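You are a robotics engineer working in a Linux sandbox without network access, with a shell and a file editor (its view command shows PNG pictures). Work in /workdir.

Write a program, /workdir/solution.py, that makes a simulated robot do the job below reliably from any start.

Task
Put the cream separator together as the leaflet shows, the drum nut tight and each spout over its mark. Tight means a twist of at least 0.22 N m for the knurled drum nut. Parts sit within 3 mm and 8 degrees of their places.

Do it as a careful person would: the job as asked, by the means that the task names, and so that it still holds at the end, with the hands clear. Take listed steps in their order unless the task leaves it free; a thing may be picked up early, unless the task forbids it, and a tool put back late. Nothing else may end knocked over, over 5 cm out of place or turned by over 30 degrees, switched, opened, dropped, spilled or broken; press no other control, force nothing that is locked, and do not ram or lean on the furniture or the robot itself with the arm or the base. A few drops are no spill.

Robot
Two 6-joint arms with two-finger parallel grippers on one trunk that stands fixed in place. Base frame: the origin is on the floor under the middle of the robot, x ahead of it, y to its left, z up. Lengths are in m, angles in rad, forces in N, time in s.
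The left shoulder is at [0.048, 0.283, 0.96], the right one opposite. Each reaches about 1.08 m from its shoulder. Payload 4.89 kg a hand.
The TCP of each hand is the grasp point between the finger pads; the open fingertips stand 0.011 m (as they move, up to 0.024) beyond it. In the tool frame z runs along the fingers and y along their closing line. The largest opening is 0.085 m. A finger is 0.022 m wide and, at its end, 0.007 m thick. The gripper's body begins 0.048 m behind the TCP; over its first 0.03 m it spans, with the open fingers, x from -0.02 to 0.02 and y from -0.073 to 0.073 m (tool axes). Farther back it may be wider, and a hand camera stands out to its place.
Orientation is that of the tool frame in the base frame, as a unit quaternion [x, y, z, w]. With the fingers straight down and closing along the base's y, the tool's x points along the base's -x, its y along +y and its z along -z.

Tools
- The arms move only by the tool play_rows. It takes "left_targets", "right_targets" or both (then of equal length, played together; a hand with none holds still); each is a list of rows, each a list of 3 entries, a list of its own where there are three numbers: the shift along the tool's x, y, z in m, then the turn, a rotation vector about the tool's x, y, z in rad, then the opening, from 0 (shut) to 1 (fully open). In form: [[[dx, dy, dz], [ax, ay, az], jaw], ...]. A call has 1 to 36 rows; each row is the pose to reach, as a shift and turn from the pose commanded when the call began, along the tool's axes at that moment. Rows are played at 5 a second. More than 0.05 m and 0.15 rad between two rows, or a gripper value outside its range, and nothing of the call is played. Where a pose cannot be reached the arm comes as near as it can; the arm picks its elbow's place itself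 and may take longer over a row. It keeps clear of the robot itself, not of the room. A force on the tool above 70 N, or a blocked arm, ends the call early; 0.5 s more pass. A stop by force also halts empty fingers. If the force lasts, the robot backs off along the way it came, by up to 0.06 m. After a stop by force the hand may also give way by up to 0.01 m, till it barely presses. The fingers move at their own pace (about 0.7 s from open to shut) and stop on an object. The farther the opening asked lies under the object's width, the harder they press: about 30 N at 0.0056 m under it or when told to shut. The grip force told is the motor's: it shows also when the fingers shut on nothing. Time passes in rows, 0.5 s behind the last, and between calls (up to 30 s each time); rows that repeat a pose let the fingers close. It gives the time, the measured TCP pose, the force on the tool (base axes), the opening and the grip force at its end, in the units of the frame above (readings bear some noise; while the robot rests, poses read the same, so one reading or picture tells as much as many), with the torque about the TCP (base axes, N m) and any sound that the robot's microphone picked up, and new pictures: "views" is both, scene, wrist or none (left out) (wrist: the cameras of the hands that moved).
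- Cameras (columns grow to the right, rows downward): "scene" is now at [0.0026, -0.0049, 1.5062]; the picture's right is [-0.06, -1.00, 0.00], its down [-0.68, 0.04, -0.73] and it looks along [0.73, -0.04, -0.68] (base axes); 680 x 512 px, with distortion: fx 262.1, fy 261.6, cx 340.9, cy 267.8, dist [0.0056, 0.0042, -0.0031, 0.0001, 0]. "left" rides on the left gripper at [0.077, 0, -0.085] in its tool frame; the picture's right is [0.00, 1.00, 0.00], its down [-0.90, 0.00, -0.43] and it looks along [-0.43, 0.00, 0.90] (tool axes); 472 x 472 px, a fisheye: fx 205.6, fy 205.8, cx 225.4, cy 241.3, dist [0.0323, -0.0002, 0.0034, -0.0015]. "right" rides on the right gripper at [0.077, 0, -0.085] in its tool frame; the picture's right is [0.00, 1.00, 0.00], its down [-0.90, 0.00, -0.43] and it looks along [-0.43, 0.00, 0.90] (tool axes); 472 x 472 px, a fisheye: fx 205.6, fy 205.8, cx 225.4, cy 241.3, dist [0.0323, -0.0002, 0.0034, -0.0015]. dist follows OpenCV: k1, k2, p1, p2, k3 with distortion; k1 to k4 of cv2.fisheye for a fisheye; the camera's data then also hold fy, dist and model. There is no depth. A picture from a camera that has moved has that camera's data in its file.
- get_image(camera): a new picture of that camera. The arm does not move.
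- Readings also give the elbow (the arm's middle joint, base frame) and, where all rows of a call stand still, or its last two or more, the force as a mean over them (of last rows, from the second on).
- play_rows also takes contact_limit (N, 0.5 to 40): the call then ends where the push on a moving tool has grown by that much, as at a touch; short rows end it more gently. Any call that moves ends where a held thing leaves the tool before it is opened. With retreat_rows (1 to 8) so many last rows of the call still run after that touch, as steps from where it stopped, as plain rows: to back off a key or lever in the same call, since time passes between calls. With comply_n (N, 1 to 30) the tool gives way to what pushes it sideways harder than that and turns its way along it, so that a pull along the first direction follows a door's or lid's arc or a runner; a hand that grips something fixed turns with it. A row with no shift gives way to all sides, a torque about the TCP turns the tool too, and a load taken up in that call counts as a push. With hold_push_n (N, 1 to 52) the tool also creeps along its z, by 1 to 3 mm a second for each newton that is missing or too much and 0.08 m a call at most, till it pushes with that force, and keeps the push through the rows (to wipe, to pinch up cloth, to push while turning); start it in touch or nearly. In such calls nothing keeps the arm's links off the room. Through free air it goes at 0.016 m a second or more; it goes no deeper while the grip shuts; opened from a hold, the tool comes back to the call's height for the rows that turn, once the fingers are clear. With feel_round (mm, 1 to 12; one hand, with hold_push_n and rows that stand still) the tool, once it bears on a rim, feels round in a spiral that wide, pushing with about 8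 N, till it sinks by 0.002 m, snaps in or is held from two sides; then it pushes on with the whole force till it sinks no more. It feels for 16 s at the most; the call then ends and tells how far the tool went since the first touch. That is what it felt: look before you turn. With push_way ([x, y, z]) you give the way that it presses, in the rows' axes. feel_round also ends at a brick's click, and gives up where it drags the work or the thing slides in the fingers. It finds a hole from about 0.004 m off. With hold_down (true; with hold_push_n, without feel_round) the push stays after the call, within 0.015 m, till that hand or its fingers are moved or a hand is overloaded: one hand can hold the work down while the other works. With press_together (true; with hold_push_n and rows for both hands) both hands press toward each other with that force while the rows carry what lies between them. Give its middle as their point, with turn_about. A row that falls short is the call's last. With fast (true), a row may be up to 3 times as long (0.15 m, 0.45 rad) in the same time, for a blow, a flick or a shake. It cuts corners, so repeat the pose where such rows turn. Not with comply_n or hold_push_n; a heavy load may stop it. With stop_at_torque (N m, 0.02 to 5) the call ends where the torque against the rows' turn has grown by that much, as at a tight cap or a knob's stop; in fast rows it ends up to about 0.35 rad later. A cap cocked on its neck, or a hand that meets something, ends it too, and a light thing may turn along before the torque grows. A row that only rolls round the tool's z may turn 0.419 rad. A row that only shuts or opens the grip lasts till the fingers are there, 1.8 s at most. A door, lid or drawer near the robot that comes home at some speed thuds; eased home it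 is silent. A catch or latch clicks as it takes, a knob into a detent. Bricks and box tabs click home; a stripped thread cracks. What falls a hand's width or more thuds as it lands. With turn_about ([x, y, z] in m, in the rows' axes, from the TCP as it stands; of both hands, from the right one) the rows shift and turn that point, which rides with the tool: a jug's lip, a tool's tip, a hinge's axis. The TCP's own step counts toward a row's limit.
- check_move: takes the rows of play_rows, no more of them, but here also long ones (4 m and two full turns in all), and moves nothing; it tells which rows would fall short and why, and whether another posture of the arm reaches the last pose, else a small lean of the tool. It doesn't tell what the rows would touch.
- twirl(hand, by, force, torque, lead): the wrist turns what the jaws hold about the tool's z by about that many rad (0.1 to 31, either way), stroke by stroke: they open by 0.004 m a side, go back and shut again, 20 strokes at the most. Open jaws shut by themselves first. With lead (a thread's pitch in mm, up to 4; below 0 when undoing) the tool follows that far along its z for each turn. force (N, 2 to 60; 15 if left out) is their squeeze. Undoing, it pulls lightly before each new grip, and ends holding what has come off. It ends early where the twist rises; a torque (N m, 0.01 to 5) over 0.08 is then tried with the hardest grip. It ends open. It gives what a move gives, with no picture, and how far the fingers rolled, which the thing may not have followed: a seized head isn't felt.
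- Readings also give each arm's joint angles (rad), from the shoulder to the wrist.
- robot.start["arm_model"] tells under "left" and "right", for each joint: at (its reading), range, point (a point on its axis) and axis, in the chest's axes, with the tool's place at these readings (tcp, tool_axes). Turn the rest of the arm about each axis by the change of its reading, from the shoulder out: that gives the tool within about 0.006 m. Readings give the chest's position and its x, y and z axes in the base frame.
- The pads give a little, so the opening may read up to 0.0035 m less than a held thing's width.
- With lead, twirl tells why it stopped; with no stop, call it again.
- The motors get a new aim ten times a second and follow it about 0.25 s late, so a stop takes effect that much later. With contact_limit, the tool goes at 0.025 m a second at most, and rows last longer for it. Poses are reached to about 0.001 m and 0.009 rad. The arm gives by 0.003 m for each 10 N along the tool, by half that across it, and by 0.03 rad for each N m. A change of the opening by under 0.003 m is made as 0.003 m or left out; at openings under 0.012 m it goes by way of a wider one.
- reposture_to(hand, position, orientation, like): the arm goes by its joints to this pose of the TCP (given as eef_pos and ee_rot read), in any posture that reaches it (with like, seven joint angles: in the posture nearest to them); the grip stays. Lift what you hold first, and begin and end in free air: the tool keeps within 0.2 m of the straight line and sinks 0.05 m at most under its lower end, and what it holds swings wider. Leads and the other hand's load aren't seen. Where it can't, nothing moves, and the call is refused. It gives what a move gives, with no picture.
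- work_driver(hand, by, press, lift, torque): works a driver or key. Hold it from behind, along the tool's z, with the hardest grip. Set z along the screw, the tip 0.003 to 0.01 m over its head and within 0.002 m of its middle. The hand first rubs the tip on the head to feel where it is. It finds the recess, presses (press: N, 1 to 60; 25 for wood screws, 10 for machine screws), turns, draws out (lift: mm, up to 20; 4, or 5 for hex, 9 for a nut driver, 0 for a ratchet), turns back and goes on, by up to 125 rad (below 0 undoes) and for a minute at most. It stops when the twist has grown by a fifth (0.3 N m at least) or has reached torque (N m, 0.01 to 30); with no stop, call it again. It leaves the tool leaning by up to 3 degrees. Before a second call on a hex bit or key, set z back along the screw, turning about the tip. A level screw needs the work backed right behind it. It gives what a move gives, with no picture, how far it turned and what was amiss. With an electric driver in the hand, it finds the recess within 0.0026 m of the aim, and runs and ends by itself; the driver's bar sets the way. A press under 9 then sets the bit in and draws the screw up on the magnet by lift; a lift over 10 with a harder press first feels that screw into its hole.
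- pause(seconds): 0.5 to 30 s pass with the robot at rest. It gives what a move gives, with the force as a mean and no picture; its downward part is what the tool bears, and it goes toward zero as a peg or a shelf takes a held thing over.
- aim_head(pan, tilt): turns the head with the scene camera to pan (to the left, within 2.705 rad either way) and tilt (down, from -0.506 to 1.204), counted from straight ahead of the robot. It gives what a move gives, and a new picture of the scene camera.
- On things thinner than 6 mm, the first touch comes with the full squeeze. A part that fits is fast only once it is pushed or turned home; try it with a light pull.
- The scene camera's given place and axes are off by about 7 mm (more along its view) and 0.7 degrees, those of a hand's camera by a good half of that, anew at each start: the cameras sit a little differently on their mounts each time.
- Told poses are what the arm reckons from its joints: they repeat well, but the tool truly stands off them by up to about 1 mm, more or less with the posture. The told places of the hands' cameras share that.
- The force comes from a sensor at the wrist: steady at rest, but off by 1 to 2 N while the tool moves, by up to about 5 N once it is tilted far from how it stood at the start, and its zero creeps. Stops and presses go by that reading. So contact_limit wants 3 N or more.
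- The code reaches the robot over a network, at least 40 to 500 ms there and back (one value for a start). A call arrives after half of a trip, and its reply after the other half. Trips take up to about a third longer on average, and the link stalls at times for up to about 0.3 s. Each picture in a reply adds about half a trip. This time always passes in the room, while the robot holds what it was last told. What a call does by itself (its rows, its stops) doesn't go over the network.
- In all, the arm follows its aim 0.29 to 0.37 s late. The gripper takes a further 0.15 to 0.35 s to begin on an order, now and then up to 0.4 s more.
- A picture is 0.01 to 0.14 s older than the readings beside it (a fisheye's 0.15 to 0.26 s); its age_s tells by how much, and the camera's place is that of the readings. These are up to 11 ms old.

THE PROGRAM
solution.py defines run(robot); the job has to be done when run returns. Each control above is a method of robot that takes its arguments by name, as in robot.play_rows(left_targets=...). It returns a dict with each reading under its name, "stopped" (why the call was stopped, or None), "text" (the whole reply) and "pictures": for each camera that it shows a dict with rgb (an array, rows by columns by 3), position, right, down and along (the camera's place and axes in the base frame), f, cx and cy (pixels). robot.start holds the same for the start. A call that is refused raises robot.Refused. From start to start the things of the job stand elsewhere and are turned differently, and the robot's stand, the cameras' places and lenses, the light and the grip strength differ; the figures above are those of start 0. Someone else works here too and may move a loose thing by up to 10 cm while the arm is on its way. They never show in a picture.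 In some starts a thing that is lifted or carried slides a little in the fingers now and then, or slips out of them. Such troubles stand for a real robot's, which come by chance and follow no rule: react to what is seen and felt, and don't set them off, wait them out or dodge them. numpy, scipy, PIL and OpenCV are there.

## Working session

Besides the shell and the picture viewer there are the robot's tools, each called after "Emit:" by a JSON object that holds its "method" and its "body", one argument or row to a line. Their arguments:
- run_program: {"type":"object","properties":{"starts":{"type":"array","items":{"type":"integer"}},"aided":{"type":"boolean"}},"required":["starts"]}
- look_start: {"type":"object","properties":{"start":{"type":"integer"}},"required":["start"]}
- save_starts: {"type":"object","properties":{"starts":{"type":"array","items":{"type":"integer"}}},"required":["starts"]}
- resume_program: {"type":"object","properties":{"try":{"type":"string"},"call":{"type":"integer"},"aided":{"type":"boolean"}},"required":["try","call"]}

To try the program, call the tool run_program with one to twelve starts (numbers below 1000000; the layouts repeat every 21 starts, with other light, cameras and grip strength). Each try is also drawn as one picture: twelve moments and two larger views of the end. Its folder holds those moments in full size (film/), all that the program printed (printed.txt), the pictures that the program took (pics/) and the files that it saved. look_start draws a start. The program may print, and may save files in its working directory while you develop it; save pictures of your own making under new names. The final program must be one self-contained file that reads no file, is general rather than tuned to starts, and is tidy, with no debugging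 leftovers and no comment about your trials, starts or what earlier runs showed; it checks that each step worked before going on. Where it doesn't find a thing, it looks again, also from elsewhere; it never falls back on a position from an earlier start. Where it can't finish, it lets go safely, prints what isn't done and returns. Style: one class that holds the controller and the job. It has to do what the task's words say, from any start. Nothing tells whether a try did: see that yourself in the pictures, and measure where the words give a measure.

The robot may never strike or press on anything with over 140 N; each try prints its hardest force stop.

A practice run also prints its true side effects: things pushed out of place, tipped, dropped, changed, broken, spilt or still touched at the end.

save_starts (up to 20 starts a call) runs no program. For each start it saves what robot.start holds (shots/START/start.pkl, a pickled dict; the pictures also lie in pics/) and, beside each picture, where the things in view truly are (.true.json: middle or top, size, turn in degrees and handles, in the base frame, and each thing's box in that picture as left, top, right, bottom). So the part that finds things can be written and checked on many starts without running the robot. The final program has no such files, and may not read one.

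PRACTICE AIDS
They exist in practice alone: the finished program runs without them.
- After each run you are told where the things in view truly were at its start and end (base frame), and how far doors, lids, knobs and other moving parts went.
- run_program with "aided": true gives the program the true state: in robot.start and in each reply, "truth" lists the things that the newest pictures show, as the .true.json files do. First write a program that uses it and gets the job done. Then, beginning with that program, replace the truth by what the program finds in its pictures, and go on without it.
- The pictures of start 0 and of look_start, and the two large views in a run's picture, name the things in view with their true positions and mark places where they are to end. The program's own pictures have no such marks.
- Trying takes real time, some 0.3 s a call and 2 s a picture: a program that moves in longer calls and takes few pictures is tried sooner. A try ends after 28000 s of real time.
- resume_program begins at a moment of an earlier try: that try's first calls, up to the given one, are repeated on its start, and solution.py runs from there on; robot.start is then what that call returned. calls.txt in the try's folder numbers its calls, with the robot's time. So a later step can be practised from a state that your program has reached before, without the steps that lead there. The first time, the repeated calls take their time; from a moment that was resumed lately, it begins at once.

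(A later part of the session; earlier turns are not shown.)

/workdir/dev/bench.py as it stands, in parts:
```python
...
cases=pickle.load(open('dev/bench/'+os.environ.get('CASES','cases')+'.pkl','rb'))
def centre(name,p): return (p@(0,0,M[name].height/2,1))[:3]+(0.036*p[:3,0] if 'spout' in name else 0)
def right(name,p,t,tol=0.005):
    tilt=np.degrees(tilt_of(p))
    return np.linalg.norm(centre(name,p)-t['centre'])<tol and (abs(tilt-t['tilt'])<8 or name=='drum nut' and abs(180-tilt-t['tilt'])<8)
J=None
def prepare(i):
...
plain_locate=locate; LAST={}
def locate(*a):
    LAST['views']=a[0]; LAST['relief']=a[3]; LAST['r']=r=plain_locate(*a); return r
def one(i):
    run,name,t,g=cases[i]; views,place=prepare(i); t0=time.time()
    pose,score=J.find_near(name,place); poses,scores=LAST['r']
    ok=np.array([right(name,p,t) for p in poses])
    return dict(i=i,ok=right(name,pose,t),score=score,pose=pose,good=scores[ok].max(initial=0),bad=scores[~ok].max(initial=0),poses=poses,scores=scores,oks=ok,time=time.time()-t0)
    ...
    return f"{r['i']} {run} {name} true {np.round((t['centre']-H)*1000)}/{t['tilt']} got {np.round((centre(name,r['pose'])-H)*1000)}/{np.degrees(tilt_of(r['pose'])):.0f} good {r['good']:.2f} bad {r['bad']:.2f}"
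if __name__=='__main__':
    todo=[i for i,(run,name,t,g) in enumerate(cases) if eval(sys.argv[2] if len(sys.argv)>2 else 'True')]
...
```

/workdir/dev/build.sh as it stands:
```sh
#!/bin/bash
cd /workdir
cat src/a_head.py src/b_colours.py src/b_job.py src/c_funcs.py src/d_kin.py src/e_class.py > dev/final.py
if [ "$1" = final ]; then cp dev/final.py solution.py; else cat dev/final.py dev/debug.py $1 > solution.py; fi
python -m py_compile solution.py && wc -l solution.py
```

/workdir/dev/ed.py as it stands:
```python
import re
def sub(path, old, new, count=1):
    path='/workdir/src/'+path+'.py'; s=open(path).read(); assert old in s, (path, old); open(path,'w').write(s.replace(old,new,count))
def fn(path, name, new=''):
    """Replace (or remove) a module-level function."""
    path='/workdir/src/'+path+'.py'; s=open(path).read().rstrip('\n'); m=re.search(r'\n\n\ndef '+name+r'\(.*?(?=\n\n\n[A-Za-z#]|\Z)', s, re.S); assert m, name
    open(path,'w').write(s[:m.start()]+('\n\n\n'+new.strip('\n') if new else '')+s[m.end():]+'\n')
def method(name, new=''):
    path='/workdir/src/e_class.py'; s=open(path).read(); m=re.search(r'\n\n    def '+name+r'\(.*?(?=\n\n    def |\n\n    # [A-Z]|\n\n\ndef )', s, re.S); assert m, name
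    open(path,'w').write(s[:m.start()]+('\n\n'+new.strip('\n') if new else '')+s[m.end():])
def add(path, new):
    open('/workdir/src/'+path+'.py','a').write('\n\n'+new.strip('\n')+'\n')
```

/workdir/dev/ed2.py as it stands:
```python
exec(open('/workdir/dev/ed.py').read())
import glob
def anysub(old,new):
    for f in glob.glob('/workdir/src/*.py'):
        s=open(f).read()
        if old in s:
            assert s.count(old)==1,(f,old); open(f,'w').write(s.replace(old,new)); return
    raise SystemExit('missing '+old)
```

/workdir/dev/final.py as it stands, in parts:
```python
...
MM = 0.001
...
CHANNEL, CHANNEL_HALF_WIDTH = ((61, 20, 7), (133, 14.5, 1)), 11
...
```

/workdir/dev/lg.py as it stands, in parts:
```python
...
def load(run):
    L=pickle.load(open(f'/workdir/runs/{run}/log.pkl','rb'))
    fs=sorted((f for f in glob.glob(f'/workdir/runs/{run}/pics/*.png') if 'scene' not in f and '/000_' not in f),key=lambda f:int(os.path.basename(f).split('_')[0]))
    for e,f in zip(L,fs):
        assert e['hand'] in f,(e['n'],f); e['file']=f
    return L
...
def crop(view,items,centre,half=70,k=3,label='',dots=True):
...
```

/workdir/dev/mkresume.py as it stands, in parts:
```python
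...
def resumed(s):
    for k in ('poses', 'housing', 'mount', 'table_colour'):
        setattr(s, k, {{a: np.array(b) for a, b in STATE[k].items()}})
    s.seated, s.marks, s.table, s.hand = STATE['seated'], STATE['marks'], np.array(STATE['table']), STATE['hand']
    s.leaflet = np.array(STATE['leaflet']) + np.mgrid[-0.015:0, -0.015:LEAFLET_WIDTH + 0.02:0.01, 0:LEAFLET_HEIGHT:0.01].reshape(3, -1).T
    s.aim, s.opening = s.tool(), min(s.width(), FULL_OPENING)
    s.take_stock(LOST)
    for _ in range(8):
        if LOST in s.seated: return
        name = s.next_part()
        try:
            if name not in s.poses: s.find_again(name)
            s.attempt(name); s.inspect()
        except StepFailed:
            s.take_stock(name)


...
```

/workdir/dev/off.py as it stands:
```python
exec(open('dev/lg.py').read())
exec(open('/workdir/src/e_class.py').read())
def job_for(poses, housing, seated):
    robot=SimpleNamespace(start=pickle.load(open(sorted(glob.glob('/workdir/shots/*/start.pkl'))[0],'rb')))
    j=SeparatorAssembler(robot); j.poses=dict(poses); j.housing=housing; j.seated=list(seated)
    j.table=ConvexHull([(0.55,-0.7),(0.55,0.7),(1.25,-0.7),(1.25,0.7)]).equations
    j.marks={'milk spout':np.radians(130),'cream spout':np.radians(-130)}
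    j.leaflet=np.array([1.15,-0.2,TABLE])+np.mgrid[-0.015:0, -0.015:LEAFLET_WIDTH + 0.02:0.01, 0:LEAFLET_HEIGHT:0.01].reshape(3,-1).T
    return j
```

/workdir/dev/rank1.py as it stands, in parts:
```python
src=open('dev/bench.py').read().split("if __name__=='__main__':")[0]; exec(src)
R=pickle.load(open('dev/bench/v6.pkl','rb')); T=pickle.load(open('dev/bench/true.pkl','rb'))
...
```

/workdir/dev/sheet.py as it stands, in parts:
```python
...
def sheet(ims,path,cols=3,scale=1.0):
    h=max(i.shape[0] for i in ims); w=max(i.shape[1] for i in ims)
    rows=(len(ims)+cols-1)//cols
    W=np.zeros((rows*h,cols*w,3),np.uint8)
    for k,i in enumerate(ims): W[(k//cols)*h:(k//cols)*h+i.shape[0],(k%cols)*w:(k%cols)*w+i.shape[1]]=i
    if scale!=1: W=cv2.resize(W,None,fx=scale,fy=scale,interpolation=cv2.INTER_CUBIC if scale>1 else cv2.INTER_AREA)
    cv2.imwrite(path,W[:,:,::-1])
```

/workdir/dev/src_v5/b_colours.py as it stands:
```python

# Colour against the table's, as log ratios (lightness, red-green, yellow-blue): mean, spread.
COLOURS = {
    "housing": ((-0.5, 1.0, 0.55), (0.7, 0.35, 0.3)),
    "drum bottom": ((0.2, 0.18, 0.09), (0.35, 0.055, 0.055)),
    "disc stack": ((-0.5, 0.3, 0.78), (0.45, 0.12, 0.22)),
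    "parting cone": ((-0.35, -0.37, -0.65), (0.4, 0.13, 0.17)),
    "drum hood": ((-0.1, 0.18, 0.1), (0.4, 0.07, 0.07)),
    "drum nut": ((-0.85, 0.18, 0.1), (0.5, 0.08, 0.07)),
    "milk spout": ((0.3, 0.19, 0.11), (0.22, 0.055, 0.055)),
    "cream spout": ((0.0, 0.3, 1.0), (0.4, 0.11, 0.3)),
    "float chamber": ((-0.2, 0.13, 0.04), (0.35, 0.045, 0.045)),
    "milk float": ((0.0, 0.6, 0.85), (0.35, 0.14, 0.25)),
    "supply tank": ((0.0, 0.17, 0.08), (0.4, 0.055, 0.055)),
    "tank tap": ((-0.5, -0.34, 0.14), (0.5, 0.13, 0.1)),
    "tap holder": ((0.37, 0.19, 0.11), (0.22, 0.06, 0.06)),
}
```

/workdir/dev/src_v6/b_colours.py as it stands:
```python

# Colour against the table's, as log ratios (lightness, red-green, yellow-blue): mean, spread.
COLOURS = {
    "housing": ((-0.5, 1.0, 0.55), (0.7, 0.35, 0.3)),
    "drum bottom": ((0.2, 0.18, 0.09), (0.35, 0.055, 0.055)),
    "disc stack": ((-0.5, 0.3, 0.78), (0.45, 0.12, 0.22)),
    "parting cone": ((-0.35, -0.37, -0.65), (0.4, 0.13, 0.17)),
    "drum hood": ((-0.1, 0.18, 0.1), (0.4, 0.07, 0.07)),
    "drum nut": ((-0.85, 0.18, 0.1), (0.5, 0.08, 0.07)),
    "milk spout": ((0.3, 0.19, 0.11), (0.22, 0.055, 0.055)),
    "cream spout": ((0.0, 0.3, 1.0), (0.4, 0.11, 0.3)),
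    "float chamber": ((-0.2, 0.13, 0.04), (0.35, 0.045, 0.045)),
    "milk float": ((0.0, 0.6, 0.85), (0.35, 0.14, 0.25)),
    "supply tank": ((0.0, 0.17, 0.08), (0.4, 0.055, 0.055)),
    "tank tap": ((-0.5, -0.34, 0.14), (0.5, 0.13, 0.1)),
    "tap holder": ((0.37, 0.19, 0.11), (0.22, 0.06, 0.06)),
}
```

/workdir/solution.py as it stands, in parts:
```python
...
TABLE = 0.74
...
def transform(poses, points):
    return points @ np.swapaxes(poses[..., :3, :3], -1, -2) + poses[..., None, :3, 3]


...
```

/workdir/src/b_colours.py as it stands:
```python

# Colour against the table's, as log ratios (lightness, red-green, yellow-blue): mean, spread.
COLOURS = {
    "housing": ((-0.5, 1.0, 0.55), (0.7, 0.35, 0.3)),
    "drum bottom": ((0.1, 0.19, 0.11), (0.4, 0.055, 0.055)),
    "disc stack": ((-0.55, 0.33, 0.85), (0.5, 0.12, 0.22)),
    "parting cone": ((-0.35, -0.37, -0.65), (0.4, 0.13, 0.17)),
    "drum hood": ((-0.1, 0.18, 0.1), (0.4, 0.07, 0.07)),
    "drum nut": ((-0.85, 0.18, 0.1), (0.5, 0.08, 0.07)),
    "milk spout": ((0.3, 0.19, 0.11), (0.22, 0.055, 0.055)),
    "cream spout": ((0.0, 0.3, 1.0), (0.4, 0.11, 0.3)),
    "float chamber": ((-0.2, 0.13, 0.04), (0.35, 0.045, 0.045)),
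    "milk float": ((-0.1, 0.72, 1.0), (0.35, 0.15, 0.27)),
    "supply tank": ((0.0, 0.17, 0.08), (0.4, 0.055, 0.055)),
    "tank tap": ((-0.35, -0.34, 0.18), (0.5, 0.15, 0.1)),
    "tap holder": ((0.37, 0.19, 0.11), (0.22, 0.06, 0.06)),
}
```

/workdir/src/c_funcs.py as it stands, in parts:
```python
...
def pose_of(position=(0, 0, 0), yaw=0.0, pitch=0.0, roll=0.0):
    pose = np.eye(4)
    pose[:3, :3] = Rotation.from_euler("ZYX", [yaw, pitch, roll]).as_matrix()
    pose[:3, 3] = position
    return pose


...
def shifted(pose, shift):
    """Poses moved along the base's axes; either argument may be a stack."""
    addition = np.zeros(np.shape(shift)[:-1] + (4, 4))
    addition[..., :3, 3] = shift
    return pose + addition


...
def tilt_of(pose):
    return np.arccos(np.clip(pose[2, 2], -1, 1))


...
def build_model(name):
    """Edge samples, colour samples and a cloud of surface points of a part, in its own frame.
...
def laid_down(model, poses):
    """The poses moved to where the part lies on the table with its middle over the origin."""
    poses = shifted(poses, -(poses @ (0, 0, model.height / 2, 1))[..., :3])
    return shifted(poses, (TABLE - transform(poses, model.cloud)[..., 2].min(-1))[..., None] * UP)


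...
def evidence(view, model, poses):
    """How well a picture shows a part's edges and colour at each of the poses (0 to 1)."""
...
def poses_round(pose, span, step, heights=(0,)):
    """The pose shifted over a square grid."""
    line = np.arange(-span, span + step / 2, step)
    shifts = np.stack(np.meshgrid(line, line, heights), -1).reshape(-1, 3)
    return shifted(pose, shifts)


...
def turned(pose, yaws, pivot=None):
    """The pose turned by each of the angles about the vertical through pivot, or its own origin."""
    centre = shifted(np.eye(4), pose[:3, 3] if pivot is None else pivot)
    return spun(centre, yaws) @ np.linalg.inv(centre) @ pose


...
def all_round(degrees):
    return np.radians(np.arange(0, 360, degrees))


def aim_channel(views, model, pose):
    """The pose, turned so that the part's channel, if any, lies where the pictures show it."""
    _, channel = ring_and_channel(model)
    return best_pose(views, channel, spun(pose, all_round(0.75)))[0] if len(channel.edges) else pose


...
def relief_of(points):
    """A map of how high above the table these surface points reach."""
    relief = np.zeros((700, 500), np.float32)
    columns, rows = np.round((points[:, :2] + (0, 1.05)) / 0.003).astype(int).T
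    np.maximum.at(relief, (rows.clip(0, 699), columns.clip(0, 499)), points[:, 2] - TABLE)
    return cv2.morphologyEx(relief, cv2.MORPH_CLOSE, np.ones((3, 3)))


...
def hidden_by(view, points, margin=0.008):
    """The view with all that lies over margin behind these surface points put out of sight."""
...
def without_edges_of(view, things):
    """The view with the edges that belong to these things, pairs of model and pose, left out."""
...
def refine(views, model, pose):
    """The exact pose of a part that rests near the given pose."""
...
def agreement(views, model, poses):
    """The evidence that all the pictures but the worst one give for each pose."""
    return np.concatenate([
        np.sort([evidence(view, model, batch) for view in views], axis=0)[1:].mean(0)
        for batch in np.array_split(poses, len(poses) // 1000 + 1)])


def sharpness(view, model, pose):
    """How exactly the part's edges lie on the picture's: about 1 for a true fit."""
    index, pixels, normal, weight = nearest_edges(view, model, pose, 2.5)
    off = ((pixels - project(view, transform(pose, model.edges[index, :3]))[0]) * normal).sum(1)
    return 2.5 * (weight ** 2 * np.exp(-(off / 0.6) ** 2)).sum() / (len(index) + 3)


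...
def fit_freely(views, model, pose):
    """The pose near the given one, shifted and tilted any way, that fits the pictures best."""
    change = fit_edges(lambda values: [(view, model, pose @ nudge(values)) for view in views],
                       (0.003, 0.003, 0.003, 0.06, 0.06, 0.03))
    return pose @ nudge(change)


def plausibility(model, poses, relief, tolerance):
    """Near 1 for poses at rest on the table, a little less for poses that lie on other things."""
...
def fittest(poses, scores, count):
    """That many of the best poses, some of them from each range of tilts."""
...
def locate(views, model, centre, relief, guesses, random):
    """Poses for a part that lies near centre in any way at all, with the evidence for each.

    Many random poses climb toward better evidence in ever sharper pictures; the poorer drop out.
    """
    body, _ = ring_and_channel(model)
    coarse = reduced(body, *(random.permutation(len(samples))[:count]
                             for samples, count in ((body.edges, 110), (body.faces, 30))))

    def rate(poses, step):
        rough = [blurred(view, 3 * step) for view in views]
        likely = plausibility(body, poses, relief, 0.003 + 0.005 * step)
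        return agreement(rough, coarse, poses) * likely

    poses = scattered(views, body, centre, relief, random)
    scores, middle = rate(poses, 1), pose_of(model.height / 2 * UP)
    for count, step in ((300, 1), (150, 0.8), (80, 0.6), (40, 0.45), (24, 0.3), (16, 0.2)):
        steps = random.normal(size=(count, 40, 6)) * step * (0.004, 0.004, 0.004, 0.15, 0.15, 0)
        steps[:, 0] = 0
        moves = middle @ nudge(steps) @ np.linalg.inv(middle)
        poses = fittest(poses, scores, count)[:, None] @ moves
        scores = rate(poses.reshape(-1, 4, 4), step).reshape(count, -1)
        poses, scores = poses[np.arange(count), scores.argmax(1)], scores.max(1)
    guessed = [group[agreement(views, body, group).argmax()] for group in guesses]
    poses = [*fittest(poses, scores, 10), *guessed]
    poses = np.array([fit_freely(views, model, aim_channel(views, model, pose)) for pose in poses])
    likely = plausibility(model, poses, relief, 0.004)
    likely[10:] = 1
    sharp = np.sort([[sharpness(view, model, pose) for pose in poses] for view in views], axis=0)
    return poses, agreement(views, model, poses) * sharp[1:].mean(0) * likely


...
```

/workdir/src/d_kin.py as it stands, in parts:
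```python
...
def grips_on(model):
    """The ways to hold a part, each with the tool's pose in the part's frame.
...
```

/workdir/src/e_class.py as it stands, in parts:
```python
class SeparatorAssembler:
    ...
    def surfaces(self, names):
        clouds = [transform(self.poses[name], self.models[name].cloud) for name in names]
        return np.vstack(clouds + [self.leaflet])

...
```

```bash
cd /workdir && cat > dev/hard.py <<'E'
"""usage: hard.py VARIANT...   hard cases, several seeds"""
src=open('dev/bench.py').read().split("if __name__=='__main__':")[0]; exec(src)
base=open('src/c_funcs.py').read(); base=base[base.index('def locate('):]; base=base[:base.index('\n\n\n')]
exec(open('dev/variants.py').read())
HARD=[25,173,111,33,77,113,174,91]
def job(a):
    global plain_locate
    v,i,seed=a; code=base
    for old,new in VARIANTS[v]:
        assert old in code,old; code=code.replace(old,new)
    ns=dict(globals()); exec(code,ns); plain_locate=ns['locate']; os.environ['SEED']=str(seed)
    r=one(i); return r['ok'],r['score'],r['time']
if __name__=='__main__':
    with Pool(2) as pool:
        for v in sys.argv[1:]:
            R=pool.map(job,[(v,i,s) for i in HARD for s in range(3)],chunksize=1)
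            print(v,'right',sum(r[0] for r in R),'of',len(R),'%.0fs'%np.mean([r[2] for r in R]),' | '.join(f'{i}: '+' '.join(f"{'' if r[0] else 'x'}{r[1]:.2f}".replace('0.','.') for r in R[3*k:3*k+3]) for k,i in enumerate(HARD)),flush=True)
E
cat > dev/variants.py <<'E'
twice=[("poses = np.array([fit_freely(views, model, aim_channel(views, model, pose)) for pose in poses])","poses = np.array([fit_freely(views, model, fit_freely(views, model, aim_channel(views, model, pose))) for pose in poses])")]
first=[("    for count, step in ((300","    starts = fittest(poses, scores, 10)\n    for count, step in ((300"),("[*fittest(poses, scores, 10), *guessed]","[*starts, *fittest(poses, scores, 10), *guessed]"),("likely[10:]","likely[20:]")]
VARIANTS={'base':[],'twice':twice,'first':first,'both':first+twice}
E
timeout 578 python dev/hard.py base twice first
```

```text
base right 17 of 24 9s 25: x.13 x.16 .16 | 173: x.26 x.28 .34 | 111: x.05 x.06 .18 | 33: .43 .43 .43 | 77: .22 x.04 .21 | 113: .54 .54 .54 | 174: .86 .87 .85 | 91: .52 .52 .52
twice right 19 of 24 9s 25: .13 .12 .16 | 173: x.21 x.24 .34 | 111: x.05 x.06 .18 | 33: .42 .42 .42 | 77: .21 x.04 .21 | 113: .53 .53 .53 | 174: .86 .86 .86 | 91: .51 .51 .51
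first right 19 of 24 9s 25: .15 x.16 .16 | 173: x.26 .34 .34 | 111: x.06 x.06 .18 | 33: .43 .43 .43 | 77: .22 x.04 .21 | 113: .54 .54 .54 | 174: .86 .87 .86 | 91: .52 .52 .52
```

```bash
cd /workdir && cat >> dev/variants.py <<'E'
rests=[("    guessed = [group","""    place = (poses[scores.argmax()] @ middle)[:3, 3] * (1, 1, 0)
    for rest, _ in model.rests:
        lying = turned(laid_down(body, pose_of(pitch=rest)), all_round(12), (0, 0, 0))
        guesses = guesses + [np.concatenate([poses_round(pose, 0.004, 0.002) for pose in shifted(lying, place)])]
    guessed = [group""")]
VARIANTS['rests']=rests; VARIANTS['rests2']=rests+twice
E
timeout 578 python dev/hard.py both rests rests2
```

```text
both right 20 of 24 10s 25: .13 .12 .16 | 173: x.21 .30 .34 | 111: x.06 x.06 .18 | 33: .42 .42 .42 | 77: .21 x.04 .21 | 113: .53 .53 .53 | 174: .87 .86 .86 | 91: .51 .51 .51
rests right 20 of 24 10s 25: .34 .34 .26 | 173: .34 .35 .34 | 111: x.05 .06 .18 | 33: x.58 x.58 x.60 | 77: .22 .19 .21 | 113: .54 .54 .54 | 174: .86 .87 .85 | 91: .52 .52 .52
rests2 right 20 of 24 10s 25: .34 .35 .26 | 173: .35 .36 .34 | 111: x.06 .07 .18 | 33: x.60 x.59 x.60 | 77: .21 .20 .21 | 113: .53 .53 .53 | 174: .86 .86 .86 | 91: .51 .51 .51
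```

```bash
cd /workdir && cat > dev/show.py <<'E'
src=open('dev/bench.py').read().split("if __name__=='__main__':")[0]; exec(src)
T=pickle.load(open('dev/bench/true.pkl','rb')); ims=[]
for i in map(int,sys.argv[1:]):
    run,name,t,g=cases[i]; views,place=prepare(i); m=M[name]; p=T[i]['pose']
    others=[o for o in J.poses if o!=name]; known=J.surfaces(others)
    views=[without_edges_of(hidden_by(v,known),[(M[o],J.poses[o]) for o in others]) for v in views]
    print(i,name,'off',np.hypot(*(place-t['centre'])[:2]).round(3),'agree',agreement(views,m,p[None]),'sharp',np.array([sharpness(v,m,p) for v in views]),'plaus',plausibility(m,p[None],relief_of(known),0.004),'share',T[i]['edge'][:,1])
    ims+=[crop(v,[(m,p)],t['centre'],half=75,k=2,label=str(i)) for v in views]
sheet(ims,'dev/o.png',cols=4)
E
python dev/show.py 25 111 77
```

```text
25 float chamber off 0.065 agree [0.37] sharp [0.74 0.89 1.08 0.84] plaus [0.79] share [0.95 0.9  0.77 0.81]
111 tank tap off 0.126 agree [0.21] sharp [0.   0.49 1.17 0.79] plaus [1.] share [0.   0.33 0.99 0.99]
77 drum bottom off 0.003 agree [0.25] sharp [0.64 0.92 0.8  0.59] plaus [1.] share [0.99 0.99 0.99 0.99]
```

```bash
cd /workdir && cat > dev/show2.py <<'E'
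src=open('dev/hard.py').read().split("if __name__=='__main__':")[0]; exec(src)
i=33; job(('rests',i,0)); poses,scores=LAST['r']; run,name,t,g=cases[i]; m=M[name]; print(run,t,[e['n'] for e in g])
ok=np.array([right(name,p,t) for p in poses]); P=[poses[np.where(ok,scores,-1).argmax()],poses[scores.argmax()]]
for p in P: print(np.degrees(tilt_of(p)),centre(name,p),[round(float(evidence(v,m,p)),2) for v in LAST['views']],[round(float(sharpness(v,m,p)),2) for v in LAST['views']])
sheet([crop(v,[(m,p)] if p is not None else [],t['centre'],half=40,k=4) for p in [None]+P for v in LAST['views']],'dev/o.png',cols=4)
E
python dev/show2.py
```

```text
Traceback (most recent call last):
  File "/workdir/dev/show2.py", line 1, in <module>
    src=open('dev/hard.py').read().split("if __name__=='__main__':")[0]; exec(src)
                                                                         ~~~~^^^^^
  File "<string>", line 2
    src=open('dev/bench.py').read().split("
                                          ^
SyntaxError: unterminated string literal (detected at line 2)
```

```bash
cd /workdir && sed -i "1s/.*/exec(open('dev\/hard.py').read().rsplit('if __name__',1)[0])/" dev/show2.py && python dev/show2.py
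```

```text
014_start12 {'name': 'milk float', 'centre': [0.758, 0.12, 0.752], 'size': [0.049, 0.049, 0.023], 'yaw': 117.0, 'tilt': 0, 'foot_top_z': [0.74, 0.763]} [395, 398, 401, 404]
2.7203403083609303 [0.76 0.12 0.75] [0.54, 0.5, 0.02, 0.0] [1.49, 1.47, 0.7, 0.0]
178.42812649682506 [0.76 0.12 0.74] [0.58, 0.74, 0.04, 0.0] [1.43, 1.47, 0.9, 0.0]
```

View /workdir/dev/o.png

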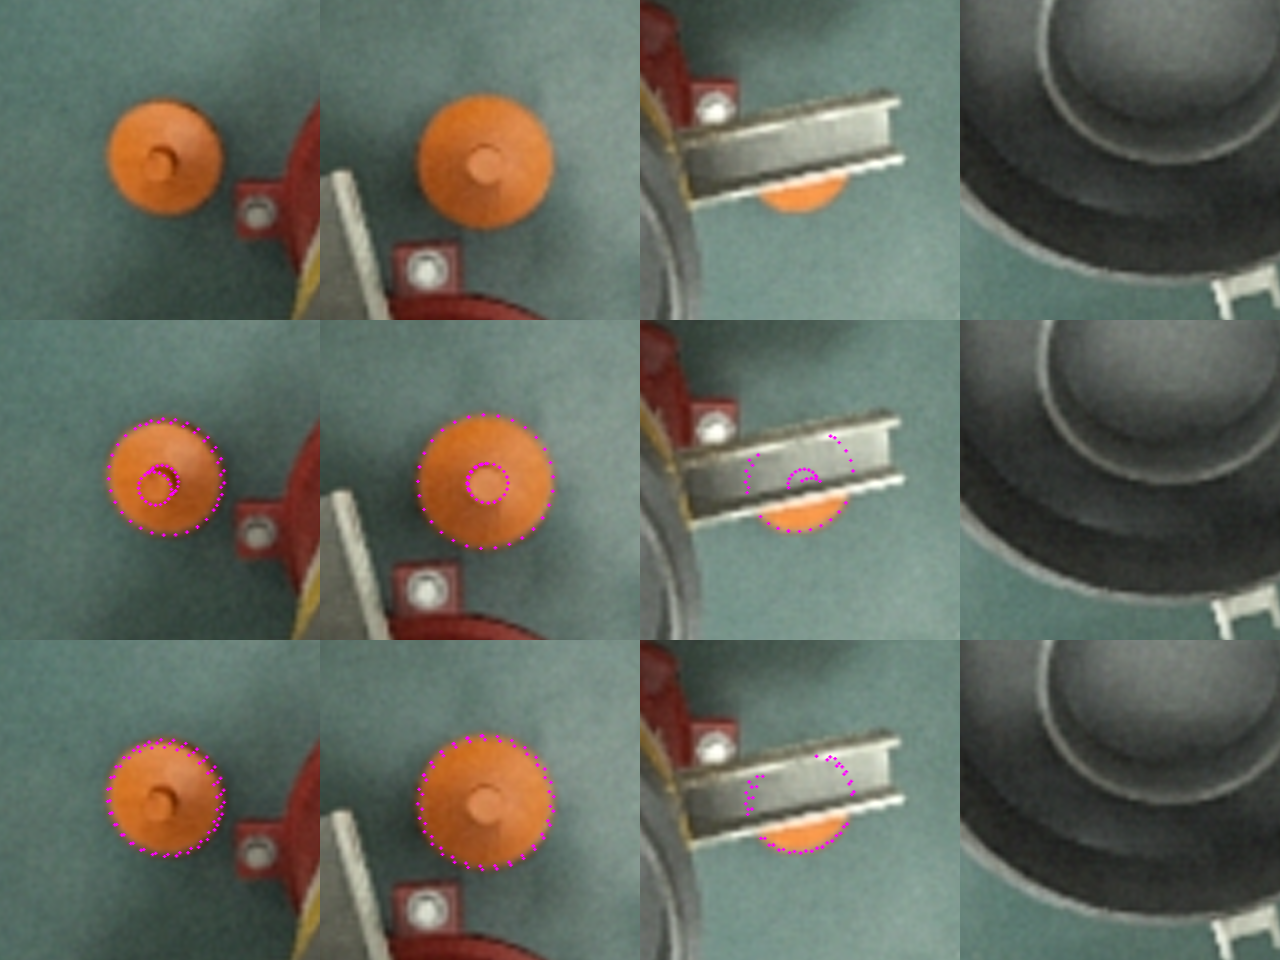

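```bash
cd /workdir && cat > /tmp/e5.py <<'E'
exec(open('/workdir/dev/ed2.py').read())
anysub('''def fit_freely(views''','''def poses_at_rest(model, tilt, place):
    """Poses of a part that lies on the table at that tilt, near the place and turned any way."""
    poses = turned(laid_down(model, pose_of(pitch=tilt)), all_round(12), (0, 0, 0))
    poses = shifted(poses, (*place[:2], 0))
    return np.concatenate([poses_round(pose, 0.004, 0.002) for pose in poses])


def fit_freely(views''')
anysub('''    guessed = [group[agreement(views, body, group).argmax()] for group in guesses]
''','''    place = (poses[scores.argmax()] @ middle)[:3, 3]
    groups = [poses_at_rest(body, tilt, place) for tilt, _ in model.rests] + guesses
    guessed = [group[agreement(views, body, group).argmax()] for group in groups]
''')
anysub("    likely[10:] = 1\n","    likely[-len(guesses):] = 1\n")
anysub('''                cloud.append([[x, y, top], [x, y, bottom]])
''','''                cloud.append([[x, y, top]])
            for along, across in product((-1.5, 1.5), np.linspace(-1, 1, 7) * CHANNEL_HALF_WIDTH):
                cloud.append([[x + along * MM, across * MM, bottom]])
''')
E
python /tmp/e5.py; echo "VARIANTS={'base':[]}" > dev/variants.py; timeout 300 python dev/hard.py base
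python - <<'E'
import pickle,subprocess
code='''
exec(''.join(open(f'/workdir/%s/{f}.py').read() for f in ('a_head','b_colours','b_job','c_funcs','d_kin')))
m=build_model('milk spout'); G=grips_on(m); print(len(m.cloud),len(G),sum(g.seats for g in G),[g.rank for g in G].count(0),round(sum(g.approach for g in G),3),sum(len(g.tilts) for g in G))
'''
for d in ('dev/src_v6','src'): subprocess.run(['python','-c',code%d])
E
```

```text
base right 20 of 24 9s 25: .27 .27 .16 | 173: x.26 x.28 x.25 | 111: x.06 .18 .18 | 33: .61 .61 .61 | 77: .22 .19 .21 | 113: .54 .54 .54 | 174: .86 .87 .85 | 91: .52 .52 .52
2173 91 14 70 6.366 671
2317 91 14 70 6.389 671
```

```bash
cd /workdir && cmp solution.py dev/solution_v6.py && echo "solution.py is v6"; cat > dev/cands.py <<'E'
exec(open('dev/hard.py').read().rsplit('if __name__',1)[0])
T=pickle.load(open('dev/bench/true.pkl','rb'))
for a in sys.argv[1:]:
    i,seed=map(int,a.split(':')); job(('base',i,seed)); poses,scores=LAST['r']; run,name,t,g=cases[i]; m=M[name]; views=LAST['views']; print(i,name,t['tilt'])
    P=np.concatenate([poses,T[i]['pose'][None]]); pl=plausibility(m,P,LAST['relief'],0.004); ag=agreement(views,m,P)
    for k,p in enumerate(P):
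        s=np.sort([sharpness(v,m,p) for v in views])[1:].mean()
        if ag[k]*s>0.12: print('  ',k if k<len(poses) else 'T',f'tilt {np.degrees(tilt_of(p)):.0f} off',np.round((centre(name,p)-t['centre'])*1000,1),f'low {(transform(p,m.cloud)[:,2].min()-TABLE)*1000:.1f} agree {ag[k]:.2f} sharp {s:.2f} plaus {pl[k]:.2f}')
E
python dev/cands.py 173:0 25:2
```

```text
solution.py is v6
173 milk float 141
   1 tilt 176 off [-3.6 -1.1 -0.3] low 1.1 agree 0.39 sharp 0.67 plaus 0.95
   3 tilt 147 off [ 1.1  0.6 -2.7] low -2.7 agree 0.42 sharp 0.83 plaus 0.35
   4 tilt 147 off [ 1.2  0.6 -2.1] low -1.9 agree 0.42 sharp 0.80 plaus 0.54
   5 tilt 176 off [-3.9 -0.8 -0.9] low 0.5 agree 0.39 sharp 0.71 plaus 0.94
   6 tilt 146 off [ 1.2  0.7 -2.4] low -2.3 agree 0.42 sharp 0.80 plaus 0.54
   7 tilt 177 off [-4.9 -1.1  0.1] low 1.7 agree 0.38 sharp 0.65 plaus 0.94
   8 tilt 147 off [ 1.2  0.3 -2. ] low -1.8 agree 0.42 sharp 0.83 plaus 0.52
   9 tilt 176 off [-3.3 -0.4 -1.7] low -0.3 agree 0.40 sharp 0.63 plaus 0.96
   12 tilt 147 off [ 1.2  0.5 -2.4] low -2.3 agree 0.42 sharp 0.85 plaus 0.50
   13 tilt 175 off [-3.  -0.5 -2.1] low -0.7 agree 0.40 sharp 0.67 plaus 0.90
   T tilt 139 off [ 0.6 -0.4 -0. ] low -1.0 agree 0.39 sharp 0.96 plaus 0.90
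25 float chamber 180
   0 tilt 179 off [0.1 4.3 2.2] low 1.0 agree 0.31 sharp 0.49 plaus 0.99
   5 tilt 178 off [-0.7  4.3  1.7] low -0.7 agree 0.32 sharp 0.49 plaus 0.78
   6 tilt 155 off [-0.8  2.6 21.8] low 0.1 agree 0.28 sharp 0.52 plaus 0.85
   7 tilt 177 off [0.4 1.4 0.9] low -2.4 agree 0.35 sharp 0.61 plaus 0.56
   9 tilt 179 off [3.9 0.6 2.1] low 0.8 agree 0.30 sharp 0.52 plaus 1.00
   12 tilt 174 off [-1.2  0.1  0.2] low -5.9 agree 0.36 sharp 0.72 plaus 0.08
   T tilt 180 off [ 0.4 -0.9 -0.6] low -1.2 agree 0.37 sharp 0.94 plaus 0.79
```

```bash
cd /workdir && cat > /tmp/e6.py <<'E'
exec(open('/workdir/dev/ed2.py').read())
s=open('/workdir/src/c_funcs.py').read()
a=s.index("    place = (poses[scores.argmax()] @ middle)"); b=s.index("    likely = plausibility(model, poses, relief, 0.004)")
s=s[:a]+'''    place = (poses[scores.argmax()] @ middle)[:3, 3]
    resting = [refine(views, model, best_of(poses_at_rest(body, tilt, place)))
               for tilt, _ in model.rests]
    groups = [*fittest(poses, scores, 10)[:, None], *guesses]
    poses = np.array(resting + [fit_freely(views, model, best_of(group)) for group in groups])
'''+s[b:]
open('/workdir/src/c_funcs.py','w').write(s)
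anysub('''        return agreement(rough, coarse, poses) * likely

''','''        return agreement(rough, coarse, poses) * likely

    def best_of(group):
        return aim_channel(views, model, group[agreement(views, body, group).argmax()])

''')
anysub('''the poorer drop out.
''','''the poorer drop out.
    The rests on the table at the best place and the best of each group of guesses join them.
''')
E
python /tmp/e6.py; timeout 400 python dev/hard.py base; sed -n '/^def locate/,/^def side_view/p' src/c_funcs.py
```

```text
base right 23 of 24 9s 25: .26 .26 .25 | 173: .33 .34 .32 | 111: x.06 .18 .18 | 33: .61 .61 .61 | 77: .22 .20 .21 | 113: .54 .54 .54 | 174: .86 .87 .85 | 91: .52 .52 .52
def locate(views, model, centre, relief, guesses, random):
    """Poses for a part that lies near centre in any way at all, with the evidence for each.

    Many random poses climb toward better evidence in ever sharper pictures; the poorer drop out.
    The rests on the table at the best place and the best of each group of guesses join them.
    """
    body, _ = ring_and_channel(model)
    coarse = reduced(body, *(random.permutation(len(samples))[:count]
                             for samples, count in ((body.edges, 110), (body.faces, 30))))

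    def rate(poses, step):
        rough = [blurred(view, 3 * step) for view in views]
        likely = plausibility(body, poses, relief, 0.003 + 0.005 * step)
        return agreement(rough, coarse, poses) * likely

    def best_of(group):
        return aim_channel(views, model, group[agreement(views, body, group).argmax()])

    poses = scattered(views, body, centre, relief, random)
    scores, middle = rate(poses, 1), pose_of(model.height / 2 * UP)
    for count, step in ((300, 1), (150, 0.8), (80, 0.6), (40, 0.45), (24, 0.3), (16, 0.2)):
        steps = random.normal(size=(count, 40, 6)) * step * (0.004, 0.004, 0.004, 0.15, 0.15, 0)
        steps[:, 0] = 0
        moves = middle @ nudge(steps) @ np.linalg.inv(middle)
        poses = fittest(poses, scores, count)[:, None] @ moves
        scores = rate(poses.reshape(-1, 4, 4), step).reshape(count, -1)
        poses, scores = poses[np.arange(count), scores.argmax(1)], scores.max(1)
    place = (poses[scores.argmax()] @ middle)[:3, 3]
    resting = [refine(views, model, best_of(poses_at_rest(body, tilt, place)))
               for tilt, _ in model.rests]
    groups = [*fittest(poses, scores, 10)[:, None], *guesses]
    poses = np.array(resting + [fit_freely(views, model, best_of(group)) for group in groups])
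    likely = plausibility(model, poses, relief, 0.004)
    likely[-len(guesses):] = 1
    sharp = np.sort([[sharpness(view, model, pose) for pose in poses] for view in views], axis=0)
    return poses, agreement(views, model, poses) * sharp[1:].mean(0) * likely


def side_view(housing, yaw):
```

```bash
cd /workdir && rm -f dev/bench/done7 && (nohup sh -c "python dev/bench.py v7b > dev/bench/v7b.txt 2>&1; touch dev/bench/done7" >/dev/null 2>&1 &) ; sleep 5; sed -n 631,635p runs/023_start18/calls.txt; python dev/mkresume.py 023_start18 633 "tank tap" && dev/build.sh dev/resume.py
```

```text
631 1642.2 s play_rows
632 1644.7 s play_rows
633 1646.1 s pause
634 1648.0 s play_rows
635 1650.6 s play_rows
2047 solution.py
```

Emit:
{"method": "resume_program", "body": {
  "try": "023_start18",
  "call": 633,
  "aided": true
}}

```text
start 18: the program ran to its end; ended at 1646 s after 0 calls; force stops 0; side effects: none; picture: runs/027_start18/film.png
truly, at the start (base frame, m): drum bottom middle [0.782, 0.157, 0.779], turned -83.0 degrees; disc stack middle [0.869, 0.324, 0.764], turned -124.0 degrees; parting cone middle [0.756, 0.275, 0.758], turned 126.0 degrees; drum hood middle [1.008, 0.282, 0.77], turned -83.0 degrees; milk spout middle [0.743, -0.284, 0.754], turned 171.0 degrees; cream spout middle [1.01, 0.133, 0.754], turned -97.0 degrees; float chamber middle [0.912, -0.276, 0.76], turned -94.0 degrees; milk float middle [0.663, 0.377, 0.752], turned -39.0 degrees; supply tank middle [0.921, -0.511, 0.781], turned 175.0 degrees; tank tap middle [0.759, -0.462, 0.785], turned -157.0 degrees; knurled drum nut middle [0.673, 0.014, 0.747], turned 59.0 degrees; tap holder middle [0.695, -0.44, 0.756], turned -90.0 degrees
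truly, at the end (base frame, m): drum bottom middle [0.8, -0.05, 0.855], turned -96.0 degrees; disc stack middle [0.8, -0.05, 0.846], turned -147.0 degrees; parting cone middle [0.8, -0.05, 0.855], turned 93.0 degrees; drum hood middle [0.8, -0.05, 0.852], turned -116.0 degrees; milk spout middle [0.778, -0.022, 0.854], turned -140.0 degrees; cream spout middle [0.777, -0.077, 0.876], turned -40.0 degrees; float chamber middle [0.8, -0.05, 0.904], turned -74.0 degrees; milk float middle [0.8, -0.05, 0.913], turned -52.0 degrees; supply tank middle [0.801, -0.05, 0.959], turned -142.0 degrees; tank tap middle [0.779, -0.07, 0.942], turned -144.0 degrees; knurled drum nut middle [0.8, -0.05, 0.889], turned 42.0 degrees
st):
  File "solution.py", line 2019, in run
    job.run()
    ~~~~~~~^^
  File "solution.py", line 1863, in run
    self.assemble()
    ~~~~~~~~~~~~~^^
  File "solution.py", line 2036, in resumed
    s.take_stock(LOST)
    ~~~~~~~~~~~~^^^^^^
  File "solution.py", line 1829, in take_stock
    self.recover()
    ~~~~~~~~~~~~^^
  File "solution.py", line 2008, in recover
    s.say('RECOVER', s.why); super().recover()
                     ^^^^^
AttributeError: 'Debug' object has no attribute 'why'

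seated 10 calls 0 time 0 real 0
```

```bash
cd /workdir && sed -i "s/^    s.take_stock(LOST)/    s.why = 'resumed'; s.take_stock(LOST)/" dev/mkresume.py && python dev/mkresume.py 023_start18 633 "tank tap" && dev/build.sh dev/resume.py
```

```text
2047 solution.py
```

Emit:
{"method": "resume_program", "body": {
  "try": "023_start18",
  "call": 633,
  "aided": true
}}

```text
start 18: the program ran to its end; ended at 1663 s after 5 calls; force stops 0; side effects: none; picture: runs/028_start18/film.png
truly, at the start (base frame, m): drum bottom middle [0.782, 0.157, 0.779], turned -83.0 degrees; disc stack middle [0.869, 0.324, 0.764], turned -124.0 degrees; parting cone middle [0.756, 0.275, 0.758], turned 126.0 degrees; drum hood middle [1.008, 0.282, 0.77], turned -83.0 degrees; milk spout middle [0.743, -0.284, 0.754], turned 171.0 degrees; cream spout middle [1.01, 0.133, 0.754], turned -97.0 degrees; float chamber middle [0.912, -0.276, 0.76], turned -94.0 degrees; milk float middle [0.663, 0.377, 0.752], turned -39.0 degrees; supply tank middle [0.921, -0.511, 0.781], turned 175.0 degrees; tank tap middle [0.759, -0.462, 0.785], turned -157.0 degrees; knurled drum nut middle [0.673, 0.014, 0.747], turned 59.0 degrees; tap holder middle [0.695, -0.44, 0.756], turned -90.0 degrees
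truly, at the end (base frame, m): milk spout middle [0.778, -0.022, 0.854], turned -140.0 degrees; cream spout middle [0.777, -0.077, 0.876], turned -40.0 degrees; float chamber middle [0.8, -0.05, 0.904], turned -74.0 degrees; supply tank middle [0.801, -0.05, 0.959], turned -142.0 degrees; tank tap middle [0.779, -0.07, 0.942], turned -144.0 degrees
 8 for order in ((1, 0), (0, 1)))
    ^^^^^^^^^^^^
  File "solution.py", line 391, in <genexpr>
    across, down = (cv2.Sobel(view.tone, cv2.CV_32F, *order) / 8 for order in ((1, 0), (0, 1)))
                    ~~~~~~~~~^^^^^^^^^^^^^^^^^^^^^^^^^^^^^^^
cv2.error: OpenCV(4.12.0) /io/opencv/modules/imgproc/src/filter.simd.hpp:3096: error: (-213:The function/feature is not implemented) Unsupported combination of buffer format (=22), and destination format (=21) in function 'getLinearColumnFilter'


seated 10 calls 5 time 1662.3 real 11
```

```bash
cd /workdir && sed -i "s/{{a: np.array(b) for a, b/{{a: np.array(b, np.float32 if k == 'table_colour' else float) for a, b/" dev/mkresume.py && python dev/mkresume.py 023_start18 633 "tank tap" && dev/build.sh dev/resume.py
```

```text
2047 solution.py
```

Emit:
{"method": "resume_program", "body": {
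  "try": "023_start18",
  "call": 633,
  "aided": true
}}

```text
start 18: the program ran to its end; ended at 2443 s after 280 calls; force stops 0; side effects: none; picture: runs/029_start18/film.png
truly, at the start (base frame, m): drum bottom middle [0.782, 0.157, 0.779], turned -83.0 degrees; disc stack middle [0.869, 0.324, 0.764], turned -124.0 degrees; parting cone middle [0.756, 0.275, 0.758], turned 126.0 degrees; drum hood middle [1.008, 0.282, 0.77], turned -83.0 degrees; milk spout middle [0.743, -0.284, 0.754], turned 171.0 degrees; cream spout middle [1.01, 0.133, 0.754], turned -97.0 degrees; float chamber middle [0.912, -0.276, 0.76], turned -94.0 degrees; milk float middle [0.663, 0.377, 0.752], turned -39.0 degrees; supply tank middle [0.921, -0.511, 0.781], turned 175.0 degrees; tank tap middle [0.759, -0.462, 0.785], turned -157.0 degrees; knurled drum nut middle [0.673, 0.014, 0.747], turned 59.0 degrees; tap holder middle [0.695, -0.44, 0.756], turned -90.0 degrees
truly, at the end (base frame, m): milk spout middle [0.778, -0.022, 0.854], turned -140.0 degrees; cream spout middle [0.777, -0.077, 0.876], turned -40.0 degrees; float chamber middle [0.8, -0.05, 0.904], turned -74.0 degrees; supply tank middle [0.801, -0.05, 0.959], turned -142.0 degrees; tank tap middle [0.8, -0.05, 0.977], turned 35.0 degrees; tap holder middle [0.695, -0.44, 0.756], turned -90.0 degrees
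seated 11 calls 280 time 2442.3 real 692
```

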